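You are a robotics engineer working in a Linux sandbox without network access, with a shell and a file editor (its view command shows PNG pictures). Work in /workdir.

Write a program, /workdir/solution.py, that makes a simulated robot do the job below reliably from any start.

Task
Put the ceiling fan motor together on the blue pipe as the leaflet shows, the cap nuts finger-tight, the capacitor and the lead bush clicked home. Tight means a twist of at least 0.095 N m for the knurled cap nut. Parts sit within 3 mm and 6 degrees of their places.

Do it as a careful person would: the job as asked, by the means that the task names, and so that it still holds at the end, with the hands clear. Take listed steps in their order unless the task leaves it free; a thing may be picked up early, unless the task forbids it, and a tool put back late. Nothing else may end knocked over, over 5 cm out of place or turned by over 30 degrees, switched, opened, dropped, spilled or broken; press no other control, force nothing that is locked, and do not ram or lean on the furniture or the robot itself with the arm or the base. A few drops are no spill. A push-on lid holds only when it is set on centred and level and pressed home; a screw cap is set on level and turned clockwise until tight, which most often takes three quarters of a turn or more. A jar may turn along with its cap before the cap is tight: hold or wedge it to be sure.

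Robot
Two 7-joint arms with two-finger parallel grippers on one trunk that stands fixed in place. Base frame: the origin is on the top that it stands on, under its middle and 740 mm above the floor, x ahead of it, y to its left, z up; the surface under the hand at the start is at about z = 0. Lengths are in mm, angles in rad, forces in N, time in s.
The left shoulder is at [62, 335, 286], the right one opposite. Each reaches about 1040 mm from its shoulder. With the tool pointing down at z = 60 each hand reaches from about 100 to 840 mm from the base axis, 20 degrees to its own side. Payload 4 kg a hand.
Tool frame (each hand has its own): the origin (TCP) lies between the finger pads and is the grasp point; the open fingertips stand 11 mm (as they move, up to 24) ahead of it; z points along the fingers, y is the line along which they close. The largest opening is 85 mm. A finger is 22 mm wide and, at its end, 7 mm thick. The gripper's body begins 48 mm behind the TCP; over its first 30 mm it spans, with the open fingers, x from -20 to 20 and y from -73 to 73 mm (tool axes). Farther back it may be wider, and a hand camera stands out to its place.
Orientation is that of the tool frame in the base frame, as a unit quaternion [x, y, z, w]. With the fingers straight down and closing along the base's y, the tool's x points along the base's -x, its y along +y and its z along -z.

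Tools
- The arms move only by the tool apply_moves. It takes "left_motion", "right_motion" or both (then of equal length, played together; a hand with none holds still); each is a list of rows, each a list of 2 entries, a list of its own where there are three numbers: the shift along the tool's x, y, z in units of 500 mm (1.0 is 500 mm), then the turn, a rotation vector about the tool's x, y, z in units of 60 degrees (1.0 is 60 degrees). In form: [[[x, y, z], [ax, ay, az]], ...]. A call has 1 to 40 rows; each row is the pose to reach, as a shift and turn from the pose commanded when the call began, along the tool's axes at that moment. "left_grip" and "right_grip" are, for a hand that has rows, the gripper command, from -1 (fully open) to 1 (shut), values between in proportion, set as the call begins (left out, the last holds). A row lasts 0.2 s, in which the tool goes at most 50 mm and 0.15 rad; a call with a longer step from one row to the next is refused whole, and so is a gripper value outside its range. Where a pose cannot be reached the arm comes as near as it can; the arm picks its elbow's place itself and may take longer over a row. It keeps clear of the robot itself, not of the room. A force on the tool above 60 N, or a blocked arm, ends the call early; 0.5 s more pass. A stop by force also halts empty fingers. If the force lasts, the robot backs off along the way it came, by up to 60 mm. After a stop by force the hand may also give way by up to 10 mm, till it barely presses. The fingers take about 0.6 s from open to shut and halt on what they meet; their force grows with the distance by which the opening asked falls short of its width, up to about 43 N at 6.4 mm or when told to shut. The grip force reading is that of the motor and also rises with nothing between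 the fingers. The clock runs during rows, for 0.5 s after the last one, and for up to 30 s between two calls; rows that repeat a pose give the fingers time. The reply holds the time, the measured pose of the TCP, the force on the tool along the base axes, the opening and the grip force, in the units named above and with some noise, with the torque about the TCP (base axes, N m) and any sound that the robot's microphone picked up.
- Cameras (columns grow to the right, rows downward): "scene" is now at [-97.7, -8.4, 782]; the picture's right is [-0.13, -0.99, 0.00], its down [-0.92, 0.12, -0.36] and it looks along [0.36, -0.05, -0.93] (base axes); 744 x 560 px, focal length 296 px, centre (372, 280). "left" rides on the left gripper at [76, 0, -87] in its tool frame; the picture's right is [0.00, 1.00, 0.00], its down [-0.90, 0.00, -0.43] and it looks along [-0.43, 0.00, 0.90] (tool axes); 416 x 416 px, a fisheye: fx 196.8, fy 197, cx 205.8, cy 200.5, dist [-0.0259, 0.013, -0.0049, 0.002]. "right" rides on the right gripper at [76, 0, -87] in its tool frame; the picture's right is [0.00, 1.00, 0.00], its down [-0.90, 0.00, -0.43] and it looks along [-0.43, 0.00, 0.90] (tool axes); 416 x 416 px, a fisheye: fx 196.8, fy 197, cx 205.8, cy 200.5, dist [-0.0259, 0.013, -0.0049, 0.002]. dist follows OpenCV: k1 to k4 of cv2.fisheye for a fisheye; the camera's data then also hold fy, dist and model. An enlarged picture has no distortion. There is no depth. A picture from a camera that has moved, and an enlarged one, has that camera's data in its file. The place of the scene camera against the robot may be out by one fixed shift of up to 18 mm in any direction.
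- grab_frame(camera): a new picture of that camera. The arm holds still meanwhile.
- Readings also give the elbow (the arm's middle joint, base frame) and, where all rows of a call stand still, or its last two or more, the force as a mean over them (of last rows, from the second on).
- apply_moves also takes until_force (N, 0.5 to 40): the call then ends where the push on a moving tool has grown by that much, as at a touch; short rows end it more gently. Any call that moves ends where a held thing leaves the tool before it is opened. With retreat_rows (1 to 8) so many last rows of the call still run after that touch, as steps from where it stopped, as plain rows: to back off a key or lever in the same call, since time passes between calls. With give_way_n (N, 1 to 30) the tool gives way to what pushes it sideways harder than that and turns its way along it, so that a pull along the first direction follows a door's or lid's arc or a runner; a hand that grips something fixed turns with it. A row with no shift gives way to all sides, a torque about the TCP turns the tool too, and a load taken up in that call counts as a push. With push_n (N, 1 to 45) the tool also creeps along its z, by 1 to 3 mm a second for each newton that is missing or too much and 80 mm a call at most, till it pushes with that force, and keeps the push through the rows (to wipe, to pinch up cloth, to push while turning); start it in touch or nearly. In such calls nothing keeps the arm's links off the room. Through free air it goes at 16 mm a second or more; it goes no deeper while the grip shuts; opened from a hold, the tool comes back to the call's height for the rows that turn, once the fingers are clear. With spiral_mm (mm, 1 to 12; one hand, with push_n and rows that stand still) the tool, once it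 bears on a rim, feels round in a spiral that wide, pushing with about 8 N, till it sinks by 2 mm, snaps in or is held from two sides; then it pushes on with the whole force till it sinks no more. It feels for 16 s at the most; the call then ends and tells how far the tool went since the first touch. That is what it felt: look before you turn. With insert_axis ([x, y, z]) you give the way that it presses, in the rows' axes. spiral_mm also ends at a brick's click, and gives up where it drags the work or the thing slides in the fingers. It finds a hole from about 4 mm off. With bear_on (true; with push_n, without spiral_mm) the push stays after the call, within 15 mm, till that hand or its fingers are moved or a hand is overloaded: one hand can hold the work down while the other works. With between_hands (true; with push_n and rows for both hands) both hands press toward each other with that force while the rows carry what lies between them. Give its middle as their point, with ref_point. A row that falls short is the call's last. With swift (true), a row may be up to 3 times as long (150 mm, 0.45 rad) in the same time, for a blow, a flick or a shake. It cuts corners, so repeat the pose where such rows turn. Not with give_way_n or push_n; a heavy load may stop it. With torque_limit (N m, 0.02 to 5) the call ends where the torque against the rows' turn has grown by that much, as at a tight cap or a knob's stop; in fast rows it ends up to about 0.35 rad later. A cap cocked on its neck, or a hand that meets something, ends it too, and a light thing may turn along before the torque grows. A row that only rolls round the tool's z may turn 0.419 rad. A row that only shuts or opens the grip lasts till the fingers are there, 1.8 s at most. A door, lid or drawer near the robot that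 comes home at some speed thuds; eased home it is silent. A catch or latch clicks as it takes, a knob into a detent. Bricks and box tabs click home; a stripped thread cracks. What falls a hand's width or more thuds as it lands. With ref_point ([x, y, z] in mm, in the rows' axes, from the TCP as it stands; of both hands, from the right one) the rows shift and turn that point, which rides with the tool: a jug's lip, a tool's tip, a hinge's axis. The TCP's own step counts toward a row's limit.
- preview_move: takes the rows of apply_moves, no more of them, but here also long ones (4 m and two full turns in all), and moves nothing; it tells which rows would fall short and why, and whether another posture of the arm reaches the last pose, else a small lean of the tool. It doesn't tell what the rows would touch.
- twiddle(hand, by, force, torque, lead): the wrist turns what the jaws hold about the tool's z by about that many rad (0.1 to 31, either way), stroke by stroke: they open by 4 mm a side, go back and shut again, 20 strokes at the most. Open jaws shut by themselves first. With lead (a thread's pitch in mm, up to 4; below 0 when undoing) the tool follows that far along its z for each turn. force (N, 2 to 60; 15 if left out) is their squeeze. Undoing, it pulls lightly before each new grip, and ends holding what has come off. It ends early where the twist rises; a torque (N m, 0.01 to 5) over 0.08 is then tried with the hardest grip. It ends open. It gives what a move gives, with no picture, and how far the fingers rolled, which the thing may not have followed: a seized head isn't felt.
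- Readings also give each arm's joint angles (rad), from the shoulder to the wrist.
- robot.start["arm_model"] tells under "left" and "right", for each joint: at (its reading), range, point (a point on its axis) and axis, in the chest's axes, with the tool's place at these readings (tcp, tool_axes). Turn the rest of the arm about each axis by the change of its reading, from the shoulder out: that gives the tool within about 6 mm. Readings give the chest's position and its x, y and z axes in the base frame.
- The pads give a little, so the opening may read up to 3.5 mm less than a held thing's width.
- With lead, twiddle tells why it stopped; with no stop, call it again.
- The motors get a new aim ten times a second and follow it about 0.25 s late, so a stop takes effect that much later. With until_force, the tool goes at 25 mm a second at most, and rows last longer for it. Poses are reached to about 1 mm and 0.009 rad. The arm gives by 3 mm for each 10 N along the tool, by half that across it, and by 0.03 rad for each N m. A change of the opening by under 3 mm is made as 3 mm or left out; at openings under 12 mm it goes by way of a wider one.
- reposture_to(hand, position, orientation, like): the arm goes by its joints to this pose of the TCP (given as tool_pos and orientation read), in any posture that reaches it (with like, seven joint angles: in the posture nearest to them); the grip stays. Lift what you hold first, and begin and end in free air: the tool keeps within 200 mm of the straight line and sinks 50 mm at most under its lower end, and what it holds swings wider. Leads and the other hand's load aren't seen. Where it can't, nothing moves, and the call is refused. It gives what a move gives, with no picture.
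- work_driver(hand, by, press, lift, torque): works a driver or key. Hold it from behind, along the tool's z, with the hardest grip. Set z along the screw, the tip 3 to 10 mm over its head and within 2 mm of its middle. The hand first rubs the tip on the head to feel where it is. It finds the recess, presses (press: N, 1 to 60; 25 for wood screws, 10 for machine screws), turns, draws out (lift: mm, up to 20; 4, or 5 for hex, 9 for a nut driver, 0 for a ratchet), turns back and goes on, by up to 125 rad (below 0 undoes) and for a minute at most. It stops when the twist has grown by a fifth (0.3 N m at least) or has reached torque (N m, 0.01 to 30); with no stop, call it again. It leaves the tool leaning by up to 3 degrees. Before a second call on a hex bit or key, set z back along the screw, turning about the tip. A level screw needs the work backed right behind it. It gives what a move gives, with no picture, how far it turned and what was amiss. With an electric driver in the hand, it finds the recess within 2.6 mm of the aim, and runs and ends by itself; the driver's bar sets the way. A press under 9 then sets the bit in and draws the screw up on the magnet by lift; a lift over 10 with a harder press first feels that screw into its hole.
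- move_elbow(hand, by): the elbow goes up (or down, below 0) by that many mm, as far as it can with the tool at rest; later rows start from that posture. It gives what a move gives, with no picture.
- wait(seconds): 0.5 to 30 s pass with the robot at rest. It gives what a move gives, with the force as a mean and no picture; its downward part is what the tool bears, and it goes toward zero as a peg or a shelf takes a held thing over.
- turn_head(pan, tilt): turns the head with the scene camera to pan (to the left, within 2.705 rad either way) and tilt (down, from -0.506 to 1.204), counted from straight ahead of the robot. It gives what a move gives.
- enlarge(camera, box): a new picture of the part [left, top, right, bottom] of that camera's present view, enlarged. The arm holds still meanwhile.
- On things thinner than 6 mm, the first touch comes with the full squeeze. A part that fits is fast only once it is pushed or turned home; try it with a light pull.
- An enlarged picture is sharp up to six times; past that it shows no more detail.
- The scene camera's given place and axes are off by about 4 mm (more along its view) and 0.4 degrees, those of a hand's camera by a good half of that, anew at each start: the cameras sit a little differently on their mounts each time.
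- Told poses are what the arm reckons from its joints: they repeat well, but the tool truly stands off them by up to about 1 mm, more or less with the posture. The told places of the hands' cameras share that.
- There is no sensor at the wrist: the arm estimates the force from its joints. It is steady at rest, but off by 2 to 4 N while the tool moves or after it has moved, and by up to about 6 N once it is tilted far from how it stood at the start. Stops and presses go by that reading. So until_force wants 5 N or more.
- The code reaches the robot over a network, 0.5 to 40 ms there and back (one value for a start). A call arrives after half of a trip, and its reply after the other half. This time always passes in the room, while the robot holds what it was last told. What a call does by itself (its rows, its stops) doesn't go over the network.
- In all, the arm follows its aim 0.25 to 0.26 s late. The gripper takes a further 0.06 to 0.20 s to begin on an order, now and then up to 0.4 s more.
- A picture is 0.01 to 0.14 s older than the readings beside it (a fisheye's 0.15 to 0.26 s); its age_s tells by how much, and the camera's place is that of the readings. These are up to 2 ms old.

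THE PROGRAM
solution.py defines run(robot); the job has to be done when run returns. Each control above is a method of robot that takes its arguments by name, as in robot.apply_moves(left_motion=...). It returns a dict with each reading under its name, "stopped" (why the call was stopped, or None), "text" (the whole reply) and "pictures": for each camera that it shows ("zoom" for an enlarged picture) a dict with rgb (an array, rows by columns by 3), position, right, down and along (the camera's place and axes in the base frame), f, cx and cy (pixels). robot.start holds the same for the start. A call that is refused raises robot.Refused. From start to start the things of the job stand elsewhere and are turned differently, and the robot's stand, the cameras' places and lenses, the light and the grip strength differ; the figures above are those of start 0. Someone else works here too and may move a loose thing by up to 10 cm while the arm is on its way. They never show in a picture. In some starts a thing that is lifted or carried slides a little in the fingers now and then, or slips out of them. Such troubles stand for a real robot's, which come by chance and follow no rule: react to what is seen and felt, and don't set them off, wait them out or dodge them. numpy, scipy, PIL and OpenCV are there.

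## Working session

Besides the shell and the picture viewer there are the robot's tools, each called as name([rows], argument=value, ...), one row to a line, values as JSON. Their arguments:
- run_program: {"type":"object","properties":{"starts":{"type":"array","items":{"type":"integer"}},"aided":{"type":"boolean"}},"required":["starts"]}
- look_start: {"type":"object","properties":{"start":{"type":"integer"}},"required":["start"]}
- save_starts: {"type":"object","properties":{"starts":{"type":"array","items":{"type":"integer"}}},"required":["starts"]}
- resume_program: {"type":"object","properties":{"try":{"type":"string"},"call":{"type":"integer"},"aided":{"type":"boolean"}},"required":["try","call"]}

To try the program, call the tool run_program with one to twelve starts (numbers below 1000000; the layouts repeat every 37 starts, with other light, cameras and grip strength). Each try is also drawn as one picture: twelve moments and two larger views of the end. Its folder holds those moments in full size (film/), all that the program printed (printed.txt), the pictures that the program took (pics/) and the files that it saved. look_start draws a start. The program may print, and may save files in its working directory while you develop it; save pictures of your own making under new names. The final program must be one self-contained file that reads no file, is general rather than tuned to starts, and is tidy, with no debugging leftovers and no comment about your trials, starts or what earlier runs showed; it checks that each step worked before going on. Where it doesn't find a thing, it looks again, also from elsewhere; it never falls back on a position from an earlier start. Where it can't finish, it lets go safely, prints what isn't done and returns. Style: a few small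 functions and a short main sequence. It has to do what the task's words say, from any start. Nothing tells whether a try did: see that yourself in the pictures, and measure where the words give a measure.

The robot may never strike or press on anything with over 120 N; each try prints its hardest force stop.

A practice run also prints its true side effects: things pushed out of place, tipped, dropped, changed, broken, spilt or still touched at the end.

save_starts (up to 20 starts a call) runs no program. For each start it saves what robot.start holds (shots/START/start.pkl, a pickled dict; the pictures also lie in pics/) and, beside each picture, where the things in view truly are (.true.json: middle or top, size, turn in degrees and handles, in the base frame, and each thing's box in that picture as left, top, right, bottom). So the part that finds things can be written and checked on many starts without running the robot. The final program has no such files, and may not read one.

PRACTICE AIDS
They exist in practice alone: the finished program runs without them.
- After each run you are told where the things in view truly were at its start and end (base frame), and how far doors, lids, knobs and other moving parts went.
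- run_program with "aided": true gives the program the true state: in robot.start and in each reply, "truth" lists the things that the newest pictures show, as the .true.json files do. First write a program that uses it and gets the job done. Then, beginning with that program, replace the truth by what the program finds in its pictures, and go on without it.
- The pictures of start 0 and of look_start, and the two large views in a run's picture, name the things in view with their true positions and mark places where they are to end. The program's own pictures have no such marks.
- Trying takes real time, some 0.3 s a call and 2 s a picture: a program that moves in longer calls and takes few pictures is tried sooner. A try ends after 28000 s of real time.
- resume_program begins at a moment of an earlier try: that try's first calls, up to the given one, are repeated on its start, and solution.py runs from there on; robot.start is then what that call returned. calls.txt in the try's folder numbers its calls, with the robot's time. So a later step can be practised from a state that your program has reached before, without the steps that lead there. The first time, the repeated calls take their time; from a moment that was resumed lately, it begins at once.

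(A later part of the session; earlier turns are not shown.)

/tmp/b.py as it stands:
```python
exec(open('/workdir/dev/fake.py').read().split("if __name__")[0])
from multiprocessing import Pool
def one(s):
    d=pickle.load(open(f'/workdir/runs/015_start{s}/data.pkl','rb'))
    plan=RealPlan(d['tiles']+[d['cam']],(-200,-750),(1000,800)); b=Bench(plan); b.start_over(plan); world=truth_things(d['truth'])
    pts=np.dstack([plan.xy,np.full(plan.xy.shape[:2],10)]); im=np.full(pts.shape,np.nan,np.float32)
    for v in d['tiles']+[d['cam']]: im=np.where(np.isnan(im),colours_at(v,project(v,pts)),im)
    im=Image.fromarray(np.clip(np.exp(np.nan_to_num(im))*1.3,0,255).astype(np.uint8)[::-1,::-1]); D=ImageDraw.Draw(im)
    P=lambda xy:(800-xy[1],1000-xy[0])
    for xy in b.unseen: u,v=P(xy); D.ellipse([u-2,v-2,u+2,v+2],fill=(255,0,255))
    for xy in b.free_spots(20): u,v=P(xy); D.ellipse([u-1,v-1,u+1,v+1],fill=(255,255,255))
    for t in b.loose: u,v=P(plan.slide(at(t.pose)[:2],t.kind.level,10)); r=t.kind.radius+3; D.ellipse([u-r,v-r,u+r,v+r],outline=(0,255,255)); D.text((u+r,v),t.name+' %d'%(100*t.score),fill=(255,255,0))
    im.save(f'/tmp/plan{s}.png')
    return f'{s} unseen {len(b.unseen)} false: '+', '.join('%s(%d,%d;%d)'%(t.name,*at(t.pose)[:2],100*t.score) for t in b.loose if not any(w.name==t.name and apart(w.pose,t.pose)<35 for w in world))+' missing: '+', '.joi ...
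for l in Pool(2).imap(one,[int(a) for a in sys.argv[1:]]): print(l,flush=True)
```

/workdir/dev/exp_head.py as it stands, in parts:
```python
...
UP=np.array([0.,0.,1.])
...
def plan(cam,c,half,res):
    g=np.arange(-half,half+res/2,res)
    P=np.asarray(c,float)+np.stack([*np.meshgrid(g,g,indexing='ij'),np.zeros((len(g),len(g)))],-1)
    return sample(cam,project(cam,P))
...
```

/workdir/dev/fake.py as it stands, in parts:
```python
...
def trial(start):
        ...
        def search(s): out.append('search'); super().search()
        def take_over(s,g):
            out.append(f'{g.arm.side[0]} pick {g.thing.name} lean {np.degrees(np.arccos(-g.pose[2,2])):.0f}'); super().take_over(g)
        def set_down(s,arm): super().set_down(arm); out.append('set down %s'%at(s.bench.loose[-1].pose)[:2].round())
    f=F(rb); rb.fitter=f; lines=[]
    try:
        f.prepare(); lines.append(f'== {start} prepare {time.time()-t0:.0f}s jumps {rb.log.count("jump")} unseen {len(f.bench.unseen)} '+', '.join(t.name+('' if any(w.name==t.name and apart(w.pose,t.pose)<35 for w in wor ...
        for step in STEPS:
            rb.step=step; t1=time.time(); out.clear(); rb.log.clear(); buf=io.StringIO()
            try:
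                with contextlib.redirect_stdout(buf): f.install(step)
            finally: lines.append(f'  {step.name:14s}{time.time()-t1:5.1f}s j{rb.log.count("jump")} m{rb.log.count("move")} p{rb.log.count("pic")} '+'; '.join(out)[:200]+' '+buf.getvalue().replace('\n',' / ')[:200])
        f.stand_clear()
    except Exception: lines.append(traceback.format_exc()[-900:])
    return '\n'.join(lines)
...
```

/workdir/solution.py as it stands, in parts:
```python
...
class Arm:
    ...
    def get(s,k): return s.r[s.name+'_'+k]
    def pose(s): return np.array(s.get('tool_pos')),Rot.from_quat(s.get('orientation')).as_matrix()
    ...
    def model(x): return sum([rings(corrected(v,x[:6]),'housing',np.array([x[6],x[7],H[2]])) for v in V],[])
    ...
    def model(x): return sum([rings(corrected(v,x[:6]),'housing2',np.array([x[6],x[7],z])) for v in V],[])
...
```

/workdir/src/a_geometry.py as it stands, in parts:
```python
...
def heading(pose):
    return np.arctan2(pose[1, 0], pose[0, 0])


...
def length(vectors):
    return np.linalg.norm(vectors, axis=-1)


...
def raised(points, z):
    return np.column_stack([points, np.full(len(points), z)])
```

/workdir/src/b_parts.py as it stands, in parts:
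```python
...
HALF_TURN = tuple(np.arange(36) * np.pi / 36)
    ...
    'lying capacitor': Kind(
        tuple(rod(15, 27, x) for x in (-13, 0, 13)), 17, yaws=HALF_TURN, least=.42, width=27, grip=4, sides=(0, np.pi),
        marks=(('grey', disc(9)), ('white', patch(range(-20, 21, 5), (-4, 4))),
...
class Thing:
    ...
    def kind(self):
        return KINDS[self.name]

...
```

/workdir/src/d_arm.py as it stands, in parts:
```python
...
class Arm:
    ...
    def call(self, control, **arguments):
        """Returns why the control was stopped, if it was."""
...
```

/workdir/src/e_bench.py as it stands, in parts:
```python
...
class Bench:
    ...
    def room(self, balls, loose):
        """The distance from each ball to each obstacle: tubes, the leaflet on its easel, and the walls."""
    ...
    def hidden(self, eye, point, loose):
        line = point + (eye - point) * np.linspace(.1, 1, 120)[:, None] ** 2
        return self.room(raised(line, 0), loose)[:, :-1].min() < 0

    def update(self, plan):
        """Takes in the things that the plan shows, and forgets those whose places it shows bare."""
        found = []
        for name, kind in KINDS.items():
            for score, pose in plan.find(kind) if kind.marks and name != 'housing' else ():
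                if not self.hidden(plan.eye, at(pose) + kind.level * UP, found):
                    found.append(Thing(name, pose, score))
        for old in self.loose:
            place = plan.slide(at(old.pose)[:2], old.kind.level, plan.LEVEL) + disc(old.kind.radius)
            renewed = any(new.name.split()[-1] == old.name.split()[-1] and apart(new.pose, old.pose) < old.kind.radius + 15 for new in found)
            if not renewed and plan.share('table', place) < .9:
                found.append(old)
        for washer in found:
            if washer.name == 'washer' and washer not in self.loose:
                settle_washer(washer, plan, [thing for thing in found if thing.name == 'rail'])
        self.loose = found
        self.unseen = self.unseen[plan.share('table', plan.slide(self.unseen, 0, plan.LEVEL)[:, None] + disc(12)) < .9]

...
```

View /tmp/plan0.png

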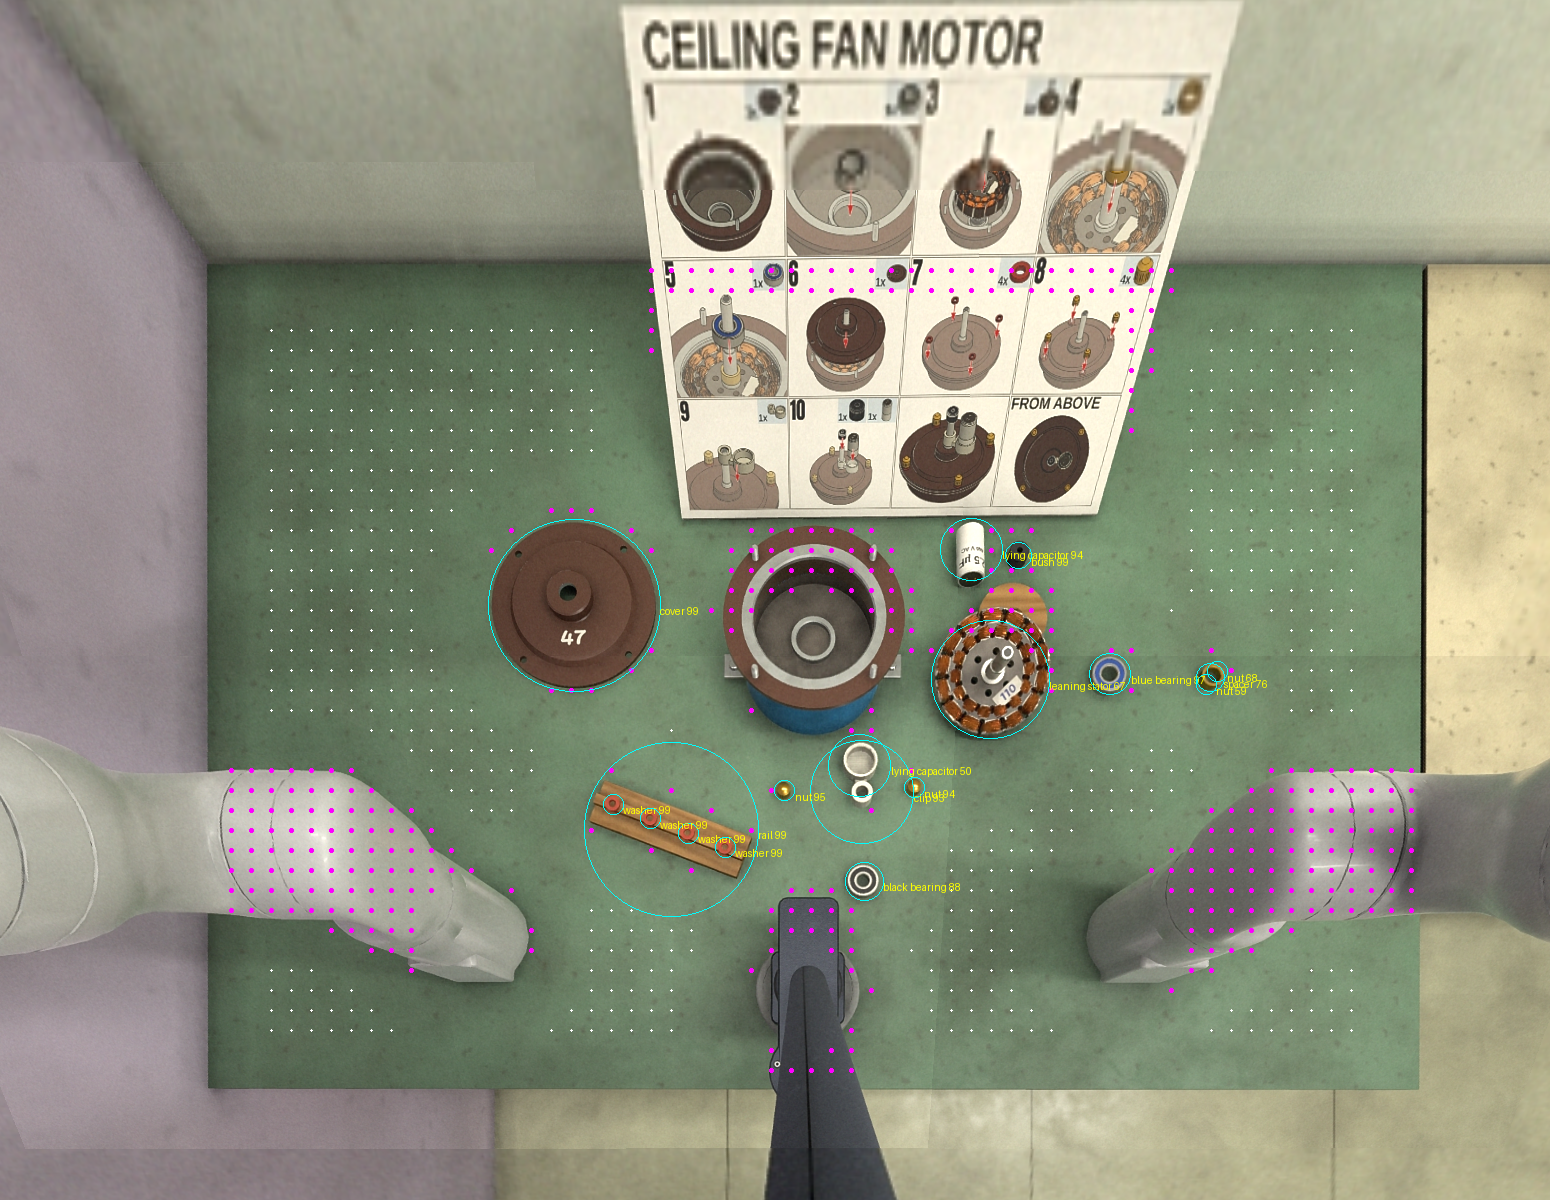

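```bash
cd /workdir && python3 - <<'EOF'
import re
p='src/e_bench.py'; s=open(p).read()
s=s.replace("""                if not self.hidden(plan.eye, at(pose) + kind.level * UP, found):
                    found.append(Thing(name, pose, score))
""","""                mark = at(pose) + kind.level * UP
                if not self.hidden(plan.eye, mark, found) and self.room(raised([mark], 4), found).min() > 0:
                    found.append(Thing(name, pose, score))
""")
open(p,'w').write(s)
p='src/b_parts.py'; s=open(p).read()
s=s.replace("17, yaws=HALF_TURN, least=.42, width=27","17, yaws=HALF_TURN, width=27")
open(p,'w').write(s)
p='dev/fake.py'; s=open(p).read()
s=s.replace("            rb.step=step; t1","            if not any(w.name.endswith(step.name) for w in world): lines.append('  (no %s)'%step.name); continue\n            rb.step=step; t1")
open(p,'w').write(s)
EOF
sed -i "s/+' missing: '+/+' low: '+', '.join('%s %d'%(t.name,100*t.score) for t in b.loose if t.score<.7)+' missing: '+/" /tmp/b.py
OMP_NUM_THREADS=1 python3 /tmp/b.py 0 1 3 4 5 6 7 9 12 13 16 17; OMP_NUM_THREADS=1 timeout 400 python3 dev/fake.py 0 9
```

```text
0 unseen 397 false:  low: leaning stator 67 missing: nut(148,417)
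1 unseen 314 false: rest(404,-80;66) low: leaning stator 63, rest 66, lying capacitor 53 missing: 
3 unseen 348 false: rest(414,-207;98) low:  missing: 
4 unseen 334 false: rest(425,-154;99) low: lying capacitor 60 missing: bush(520,73)
5 unseen 399 false: rest(359,-86;99) low:  missing: 
6 unseen 325 false: rest(369,-239;99) low:  missing: spacer(213,-462)
7 unseen 327 false: rest(417,-109;99) low:  missing: 
9 unseen 329 false: rest(412,-89;52) low: leaning stator 48, rest 52 missing: black bearing(531,94)
12 unseen 339 false: rest(418,-114;99) low: lying capacitor 54 missing: 
13 unseen 327 false: rest(308,-106;99) low:  missing: washer(172,407), nut(112,390)
16 unseen 247 false: rest(338,-86;99) low:  missing: 
17 unseen 342 false: rest(358,-53;100) low:  missing: nut(185,444), nut(98,515), nut(199,531)
== 0 prepare 18s jumps 18 unseen 397  missing: nut
  black bearing   0.5s j3 m15 p5 l pick black bearing lean 0 
  stator          1.0s j4 m15 p7 l pick stator lean 0 
  spacer          1.3s j2 m16 p5 l pick spacer lean 20 
  blue bearing    1.9s j2 m16 p5 l pick blue bearing lean 10 
  cover           0.3s j2 m16 p6 l pick cover lean 0 
  washer          0.3s j5 m15 p5 r pick washer lean 0 
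  washer          0.4s j2 m16 p5 r pick washer lean 0 
  washer          0.3s j2 m16 p5 r pick washer lean 0 
  washer          0.2s j2 m16 p5 r pick washer lean 0 
  nut             0.6s j2 m16 p5 r pick nut lean 0 
  nut             1.1s j5 m16 p5 l pick nut lean 0 
  nut             3.2s j17 m30 p16 search; search; search; search; search; search; search; search; search; r pick nut lean 30; set down [269. 169.]; r pick nut lean 0 
  (no nut)
  clip            0.3s j2 m16 p5 r pick clip lean 0 
  capacitor       0.7s j6 m29 p7 r pick lying capacitor lean 25; set down [269. 149.]; r pick capacitor lean 0 
  bush            1.0s j2 m16 p5 r pick bush lean 0 
== 9 prepare 16s jumps 18 unseen 330 rest(FALSE 412,-89) missing: black bearing
  black bearing   0.8s j4 m15 p6 search; r pick black bearing lean 0 
  stator          1.0s j4 m15 p7 r pick stator lean 17 
  (no spacer)
  blue bearing    0.9s j2 m16 p5 r pick blue bearing lean 0 
  cover           0.4s j5 m15 p6 l pick cover lean 0 
  washer          0.3s j5 m16 p5 r pick washer lean 0 
  washer          0.4s j2 m16 p5 r pick washer lean 0 
  washer          0.4s j2 m16 p5 r pick washer lean 10 
  washer          0.2s j2 m16 p5 r pick washer lean 10 
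  nut             1.3s j2 m16 p5 r pick nut lean 0 
  nut             0.7s j2 m16 p5 r pick nut lean 0 
  nut             0.7s j2 m16 p5 r pick nut lean 0 
  nut             1.6s j4 m29 p7 r pick nut lean 20; set down [255.  79.]; r pick nut lean 0 
  clip            0.2s j5 m16 p5 l pick clip lean 0 
  capacitor       0.8s j7 m29 p7 r pick lying capacitor lean 25; set down [255. 139.]; r pick capacitor lean 0 
  bush            2.4s j3 m30 p7 r pick bush lean 10; set down [275.  -1.]; r pick bush lean 0 
```

```bash
cd /workdir && cat > dev/hooks.py <<'EOF'


# ================= development hooks
import pickle, sys, time, traceback
np.set_printoptions(precision=1, suppress=True, linewidth=200)
_LOG = open('log.txt', 'w'); _FITS = []; _S = {'n': 0, 't': 0, 'truth': []}
def _log(*a): print('%4d %6.0f' % (_S['n'], _S['t']), *a, file=_LOG, flush=True)
def _p(pose): return '[%.1f %.1f %.1f | tilt %.1f yaw %.1f]' % (*at(pose), np.degrees(np.arccos(min(1, abs(pose[2, 2])))), np.degrees(heading(pose)))
class _Robot:
    def __init__(s, r): s.r = r; s.Refused = r.Refused; s.start = r.start
    def __getattr__(s, name):
        def f(**k):
            try: rep = getattr(s.r, name)(**k)
            except s.Refused as e: _log('   REFUSED', name, e); raise
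            _S['n'] += 1; _S['t'] = rep.get('time', _S['t'])
            for v in (rep.get('pictures') or {}).values(): v['id'] = _S['n']
            side = k.get('hand') or next((a for a in ('left', 'right') if a + '_motion' in k), None)
            extra = {a: (round(b, 2) if isinstance(b, float) else b) for a, b in k.items() if a in ('until_force', 'spiral_mm', 'left_grip', 'right_grip', 'by', 'camera')}
            if side and side + '_tool_pos' in rep:
                _log('    .', name[:5], side[0], extra or '', np.array(rep[side + '_tool_pos']), 'F', np.array(rep[side + '_ft_force']), 'gap', rep[side + '_finger_gap'], rep['stopped'] or '', ('HEARD' + rep['text'].partition('heard:')[2][:40].split('\n')[0]) if 'heard:' in rep['text'] else '')
            else: _log('    .', name[:5], extra or '', rep['text'][:150] if name == 'preview_move' and 'short' in rep['text'] else '')
            if rep.get('truth') and rep.get('pictures'): _S['truth'] = rep['truth']
            return rep
        return f
def _near(pose):
    T = [t for t in _S['truth'] if 'centre' in t]
    if not T: return ''
    t = min(T, key=lambda t: length(np.array(t['centre']) - at(pose) - (0, 0, t['size'][2] / 2)))
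    return 'TRUTH %s %s foot %s tilt %s yaw %s' % (t['name'][-12:], t['centre'], t['foot_top_z'][0], t['tilt'], t['yaw'])
_fit = fit
def fit(model, spread, reach):
    x, q = _fit(model, spread, reach); who = sys._getframe(1).f_code.co_name
    if who == 'refine': who = sys._getframe(2).f_code.co_name
    a, b = model(0 * x), model(x)
    strip = lambda v: {k: w for k, w in v.items() if k != 'rgb'}
    _FITS.append(dict(who=who, q=q, x=x, step=_S.get('step'), before=[(strip(v), p, e) for v, p, e in a], after=[(strip(v), p, e) for v, p, e in b]))
    pickle.dump(_FITS, open('fits.pkl', 'wb'))
    _log('  fit', who, 'q %.2f' % q, 'x', ' '.join('%.2f' % v if s > .15 else '%.3f' % v for v, s in zip(x, spread)), _p(b[0][1]), _near(b[0][1]))
    return x, q
def _trace(cls, name, show=None):
    old = getattr(cls, name)
    def new(self, *a):
        if not show: _log(name, *(getattr(x, 'name', None) or getattr(x, 'side', '') for x in a))
        if name == 'install': _S['step'] = a[0].name
        r = old(self, *a)
        if show: _log(name, show(self, r, *a))
        return r
    setattr(cls, name, new)
for _n in 'install', 'search', 'survey', 'set_down', 'put', 'confirm', 'calibrate': _trace(Fitter, _n)
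_trace(Bench, 'update', lambda b, r, *a: '; '.join('%s %.0f,%.0f %d' % (t.name, *at(t.pose)[:2], 100 * t.score) for t in b.loose))
_trace(Fitter, 'prepare', lambda f, r: (_p(f.bench.housing.pose), f.head_error, [a.lens_error * (1, 1, 1, 1e3, 1e3, 1e3) for a in f.arms]))
_trace(Fitter, 'sight', lambda f, g, *a: '%s %s %s tool %s' % (g.arm.side, g.part.name, _p(g.part.pose), _p(g.pose)))
_print = print
def print(*a, **k):
    _print(*a, **k)
    if 'file' not in k: _log('TROUBLE', *a)
if FAST:
    for _s in STEPS:
        if _s.finish == 'screw': _s.home = 95.3
    def screw(arm, step): arm.call('twiddle', hand=arm.side, by=3, force=15, torque=.15, lead=.8)
_run = run
def run(robot):
    try: _run(_Robot(robot))
    except Exception: _log(traceback.format_exc()); raise
    _log('END')
EOF
cat > build.sh <<'EOF'
#!/bin/bash
# build.sh final | dev | fast
cd /workdir
cat src/*.py | sed -e :a -e '/^\n*$/{$d;N;ba' -e '}' > solution.py
if [ "$1" = dev ]; then (echo; echo "FAST = False"; cat dev/hooks.py) >> solution.py; fi
if [ "$1" = fast ]; then (echo; echo "FAST = True"; cat dev/hooks.py) >> solution.py; fi
python3 -m py_compile solution.py && wc -l solution.py
EOF
chmod +x build.sh; ./build.sh fast; head -5 runs/013_start18/calls.txt | cut -c1-200; ls runs/013_start18/pics | head
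```

```text
1282 solution.py
1 8.0 s reposture_to
2 11.5 s reposture_to
3 19.6 s reposture_to
4 23.1 s reposture_to
5 24.2 s turn_head
240_right.json
240_right.png
241_left.json
241_left.png
243_right.json
243_right.png
245_zoom.json
245_zoom.png
249_zoom.json
249_zoom.png
```

run_program(starts=[0,9,16,4], aided=true)

```text
start 0: the program ran to its end; ended at 2622 s after 1083 calls; force stops 2, the hardest at 60 N; side effects: none; picture: runs/016_start0/film.png
truly, at the start (base frame, mm): black-sealed bearing middle [115.0, -56.0, 5.0], turned -91.0 degrees; rewound fan stator middle [302.0, -177.0, 62.0], turned -136.0 degrees; brass spacer middle [323.0, -408.0, 5.0], turned 39.0 degrees; blue-sealed bearing middle [323.0, -303.0, 6.0], turned 82.0 degrees; brown top cover middle [396.0, 238.0, 12.0], turned -87.0 degrees; red fibre washer middle [189.0, 195.0, 17.0], turned -111.0 degrees; red fibre washer middle [175.0, 157.0, 17.0], turned -111.0 degrees; red fibre washer middle [161.0, 120.0, 17.0], turned -111.0 degrees; red fibre washer middle [146.0, 83.0, 17.0], turned -111.0 degrees; capacitor clip middle [221.0, -53.0, 8.0], turned 3.0 degrees; knurled cap nut middle [148.0, 417.0, 8.0], turned -70.0 degrees; knurled cap nut middle [207.0, 24.0, 8.0], turned 130.0 degrees; knurled cap nut middle [210.0, -107.0, 8.0], turned 166.0 degrees; white running capacitor middle [439.0, -162.0, 14.0], turned 95.0 degrees; black lead bush middle [445.0, -212.0, 7.0], turned -7.0 degrees; motor leaflet middle [581.0, -81.0, 133.0], turned -89.0 degrees
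truly, at the end (base frame, mm): black-sealed bearing middle [334.0, -6.0, 49.0], turned -60.0 degrees; rewound fan stator middle [335.0, -6.0, 104.0], turned -77.0 degrees; brass spacer middle [335.0, -6.0, 86.0], turned -170.0 degrees; blue-sealed bearing middle [335.0, -6.0, 96.0], turned -24.0 degrees; brown top cover middle [334.0, -6.0, 95.0], turned -90.0 degrees; red fibre washer middle [281.0, 49.0, 89.0], turned -52.0 degrees; red fibre washer middle [388.0, -59.0, 89.0], turned -41.0 degrees; red fibre washer middle [388.0, 47.0, 89.0], turned -134.0 degrees; red fibre washer middle [280.0, -59.0, 89.0], turned -137.0 degrees; capacitor clip middle [221.0, -53.0, 8.0], turned 3.0 degrees; knurled cap nut middle [281.0, -58.0, 103.0], turned 120.0 degrees; knurled cap nut middle [387.0, -59.0, 103.0], turned -55.0 degrees; knurled cap nut middle [281.0, 48.0, 103.0], turned 29.0 degrees; white running capacitor middle [439.0, -162.0, 14.0], turned 95.0 degrees; black lead bush middle [445.0, -212.0, 7.0], turned -7.0 degrees
nut: the arm cannot get there
nut: the arm cannot get there
nut: stopped (left hand): the arm was blocked; the commanded pose is now the measured one
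nut: stopped (left hand): the arm was blocked; the commanded pose is now the measured one
nut: stopped (left hand): the arm was blocked; the commanded pose is now the measured one
nut: it was not found where it can be taken
nut: stopped (left hand): the force on the tool passed its limit at 60 N (the readings are from after the stop); the commanded pose is now the measured one
nut: it was not found where it can be taken
nut: stopped (left hand): the force on the tool passed its limit at 60 N (the readings are from after the stop); the commanded pose is now the measured one
nut: it was not found where it can be taken
nut: it was not found where it can be taken
nut: it was not found where it can be taken
nut: it was not found where it can be taken
nut: stopped (left hand): the arm was blocked; the commanded pose is now the measured one
nut: it was not found where it can be taken
nut: stopped (left hand): the arm was blocked; the commanded pose is now the measured one
nut: stopped (left hand): the arm was blocked; the commanded pose is now the measured one
nut: stopped (left hand): the arm was blocked (hand on something outside); the commanded pose is now the measured one
Stopped, since the nut could not be fitted. Not fitted: nut, clip, capacitor, bush

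start 9: the program ran to its end; ended at 1723 s after 667 calls; force stops 0; side effects: none; picture: runs/016_start9/film.png
truly, at the start (base frame, mm): black-sealed bearing middle [531.0, 94.0, 5.0], turned -133.0 degrees; rewound fan stator middle [484.0, -75.0, 64.0], turned -20.0 degrees; blue-sealed bearing middle [336.0, -197.0, 6.0], turned -15.0 degrees; brown top cover middle [442.0, 387.0, 12.0], turned -89.0 degrees; red fibre washer middle [275.0, 362.0, 17.0], turned -75.0 degrees; red fibre washer middle [286.0, 323.0, 17.0], turned -75.0 degrees; red fibre washer middle [297.0, 285.0, 17.0], turned -75.0 degrees; red fibre washer middle [307.0, 246.0, 17.0], turned -75.0 degrees; capacitor clip middle [205.0, -74.0, 8.0], turned 94.0 degrees; knurled cap nut middle [240.0, 442.0, 8.0], turned 127.0 degrees; knurled cap nut middle [247.0, 120.0, 8.0], turned 90.0 degrees; knurled cap nut middle [194.0, 247.0, 8.0], turned -54.0 degrees; white running capacitor middle [124.0, -23.0, 14.0], turned 53.0 degrees; black lead bush middle [326.0, 4.0, 7.0], turned 34.0 degrees; studded rotor housing middle [385.0, 95.0, 68.0], turned -90.0 degrees; stator rest middle [423.0, -92.0, 13.0], turned -82.0 degrees
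truly, at the end (base frame, mm): black-sealed bearing middle [385.0, 95.0, 49.0], turned -163.0 degrees; rewound fan stator middle [385.0, 95.0, 104.0], turned -11.0 degrees; blue-sealed bearing middle [336.0, -197.0, 6.0], turned -15.0 degrees; brown top cover middle [442.0, 387.0, 12.0], turned -89.0 degrees; capacitor clip middle [205.0, -74.0, 8.0], turned 94.0 degrees; knurled cap nut middle [240.0, 442.0, 8.0], turned 127.0 degrees; knurled cap nut middle [247.0, 120.0, 8.0], turned 90.0 degrees; knurled cap nut middle [194.0, 247.0, 8.0], turned -54.0 degrees; white running capacitor middle [124.0, -23.0, 14.0], turned 53.0 degrees; black lead bush middle [326.0, 4.0, 7.0], turned 34.0 degrees
stator: it is not there as expected
spacer: reposture_to was refused: it found no way there; nothing moved
spacer: it was not found where it can be taken
spacer: reposture_to was refused: it found no way there; nothing moved
spacer: it was not found where it can be taken
spacer: reposture_to was refused: it found no way there; nothing moved
spacer: it was not found where it can be taken
spacer: reposture_to was refused: it found no way there; nothing moved
spacer: it was not found where it can be taken
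spacer: reposture_to was refused: it found no way there; nothing moved
spacer: it was not found where it can be taken
spacer: reposture_to was refused: it found no way there; nothing moved
spacer: it was not found where it can be taken
spacer: reposture_to was refused: it found no way there; nothing moved
spacer: it was not found where it can be taken
spacer: reposture_to was refused: it found no way there; nothing moved
spacer: it was not found where it can be taken
Stopped, since the spacer could not be fitted. Not fitted: spacer, blue bearing, cover, washer, washer, washer, washer, nut, nut, nut, nut, clip, capacitor, bush

start 16: the program ran to its end; ended at 2097 s after 1003 calls; force stops 0; side effects: none; picture: runs/016_start16/film.png
truly, at the start (base frame, mm): black-sealed bearing middle [282.0, -161.0, 5.0], turned -159.0 degrees; rewound fan stator middle [288.0, 145.0, 59.0], turned 132.0 degrees; brass spacer middle [475.0, 8.0, 5.0], turned 167.0 degrees; blue-sealed bearing middle [417.0, -55.0, 6.0], turned 156.0 degrees; brown top cover middle [774.0, -103.0, 12.0], turned 169.0 degrees; capacitor clip middle [561.0, -154.0, 8.0], turned 0.0 degrees; white running capacitor middle [144.0, -64.0, 14.0], turned 164.0 degrees; black lead bush middle [512.0, 143.0, 7.0], turned 29.0 degrees; motor leaflet middle [545.0, -329.0, 133.0], turned 180.0 degrees; studded rotor housing middle [545.0, -35.0, 68.0], turned -180.0 degrees; stator rest middle [345.0, -75.0, 13.0], turned 180.0 degrees
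truly, at the end (base frame, mm): black-sealed bearing middle [545.0, -35.0, 49.0], turned -144.0 degrees; rewound fan stator middle [545.0, -35.0, 104.0], turned 140.0 degrees; brass spacer middle [545.0, -36.0, 86.0], turned 152.0 degrees; blue-sealed bearing middle [545.0, -35.0, 96.0], turned 155.0 degrees; brown top cover middle [546.0, -35.0, 95.0], turned -180.0 degrees; capacitor clip middle [561.0, -154.0, 8.0], turned 0.0 degrees; white running capacitor middle [144.0, -64.0, 14.0], turned 164.0 degrees; black lead bush middle [512.0, 143.0, 7.0], turned 29.0 degrees
stator: it is not there as expected
spacer: it is not there as expected
washer: the fingers did not get it
washer: it is not there as expected
washer: the fingers did not get it
washer: the fingers did not get it
washer: it is not there as expected
washer: it is not there as expected
washer: the fingers met something
washer: the fingers did not get it
washer: it is not there as expected
washer: the fingers did not get it
washer: it is not there as expected
washer: the fingers met something
washer: it is not there as expected
washer: the fingers did not get it
washer: the fingers met something
washer: it is not there as expected
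washer: it is not there as expected
washer: it is not there as expected
washer: the fingers met something
washer: it is not there as expected
washer: it is not there as expected
washer: it is not there as expected
washer: it was not found where it can be taken
washer: it was not found where it can be taken
washer: it was not found where it can be taken
washer: it was not found where it can be taken
washer: reposture_to was refused: it found no way there; nothing moved
washer: it was not found where it can be taken
washer: it was not found where it can be taken
washer: it was not found where it can be taken
Stopped, since the washer could not be fitted. Not fitted: washer, nut, nut, nut, nut, clip, capacitor, bush

start 4: the program ran to its end; ended at 489 s after 206 calls; force stops 0; side effects: fm stator is still touched; picture: runs/016_start4/film.png
truly, at the start (base frame, mm): black-sealed bearing middle [234.0, -118.0, 5.0], turned -98.0 degrees; rewound fan stator middle [194.0, 88.0, 59.0], turned -112.0 degrees; brass spacer middle [422.0, -230.0, 5.0], turned -35.0 degrees; blue-sealed bearing middle [552.0, -274.0, 6.0], turned 98.0 degrees; brown top cover middle [444.0, 270.0, 12.0], turned 101.0 degrees; capacitor clip middle [224.0, -229.0, 8.0], turned -159.0 degrees; knurled cap nut middle [244.0, 392.0, 8.0], turned 0.0 degrees; knurled cap nut middle [148.0, -39.0, 8.0], turned 77.0 degrees; knurled cap nut middle [191.0, 224.0, 8.0], turned 84.0 degrees; white running capacitor middle [523.0, 3.0, 14.0], turned 123.0 degrees; black lead bush middle [520.0, 73.0, 7.0], turned 173.0 degrees; studded rotor housing middle [385.0, 45.0, 68.0], turned -90.0 degrees; stator rest middle [425.0, -155.0, 13.0], turned -90.0 degrees; washer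 rest middle [252.0, 282.0, 8.0], turned -101.0 degrees
truly, at the end (base frame, mm): black-sealed bearing middle [387.0, 45.0, 49.0], turned -101.0 degrees; rewound fan stator middle [387.0, 46.0, 242.0], turned -18.0 degrees; brass spacer middle [422.0, -230.0, 5.0], turned -35.0 degrees; blue-sealed bearing middle [552.0, -274.0, 6.0], turned 98.0 degrees; brown top cover middle [444.0, 270.0, 12.0], turned 101.0 degrees; red fibre washer middle [256.0, 302.0, 17.0], turned -101.0 degrees; red fibre washer middle [248.0, 263.0, 17.0], turned -101.0 degrees; red fibre washer middle [240.0, 223.0, 17.0], turned -101.0 degrees; capacitor clip middle [224.0, -229.0, 8.0], turned -159.0 degrees; knurled cap nut middle [244.0, 392.0, 8.0], turned 0.0 degrees; knurled cap nut middle [148.0, -39.0, 8.0], turned 77.0 degrees; knurled cap nut middle [191.0, 224.0, 8.0], turned 84.0 degrees; knurled cap nut middle [483.0, 116.0, 8.0], turned -144.0 degrees; white running capacitor middle [523.0, 3.0, 14.0], turned 123.0 degrees; black lead bush middle [520.0, 73.0, 7.0], turned 173.0 degrees; studded rotor housing middle [387.0, 46.0, 68.0], turned -90.0 degrees
stator: it is not there as expected
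stator: it slipped out
stator: it slipped out
stator: it came to rest 4 mm too high
stator: it came to rest 8 mm too high
stator: it came to rest 6 mm too high
stator: there is no place to set it down
stator: there is no place to set it down
stator: there is no place to set it down
stator: there is no place to set it down
stator: there is no place to set it down
stator: there is no place to set it down
stator: there is no place to set it down
stator: there is no place to set it down
stator: there is no place to set it down
Stopped, since the stator could not be fitted. Not fitted: stator, spacer, blue bearing, cover, washer, washer, washer, washer, nut, nut, nut, nut, clip, capacitor, bush
right hand: there is no place to set it down
```

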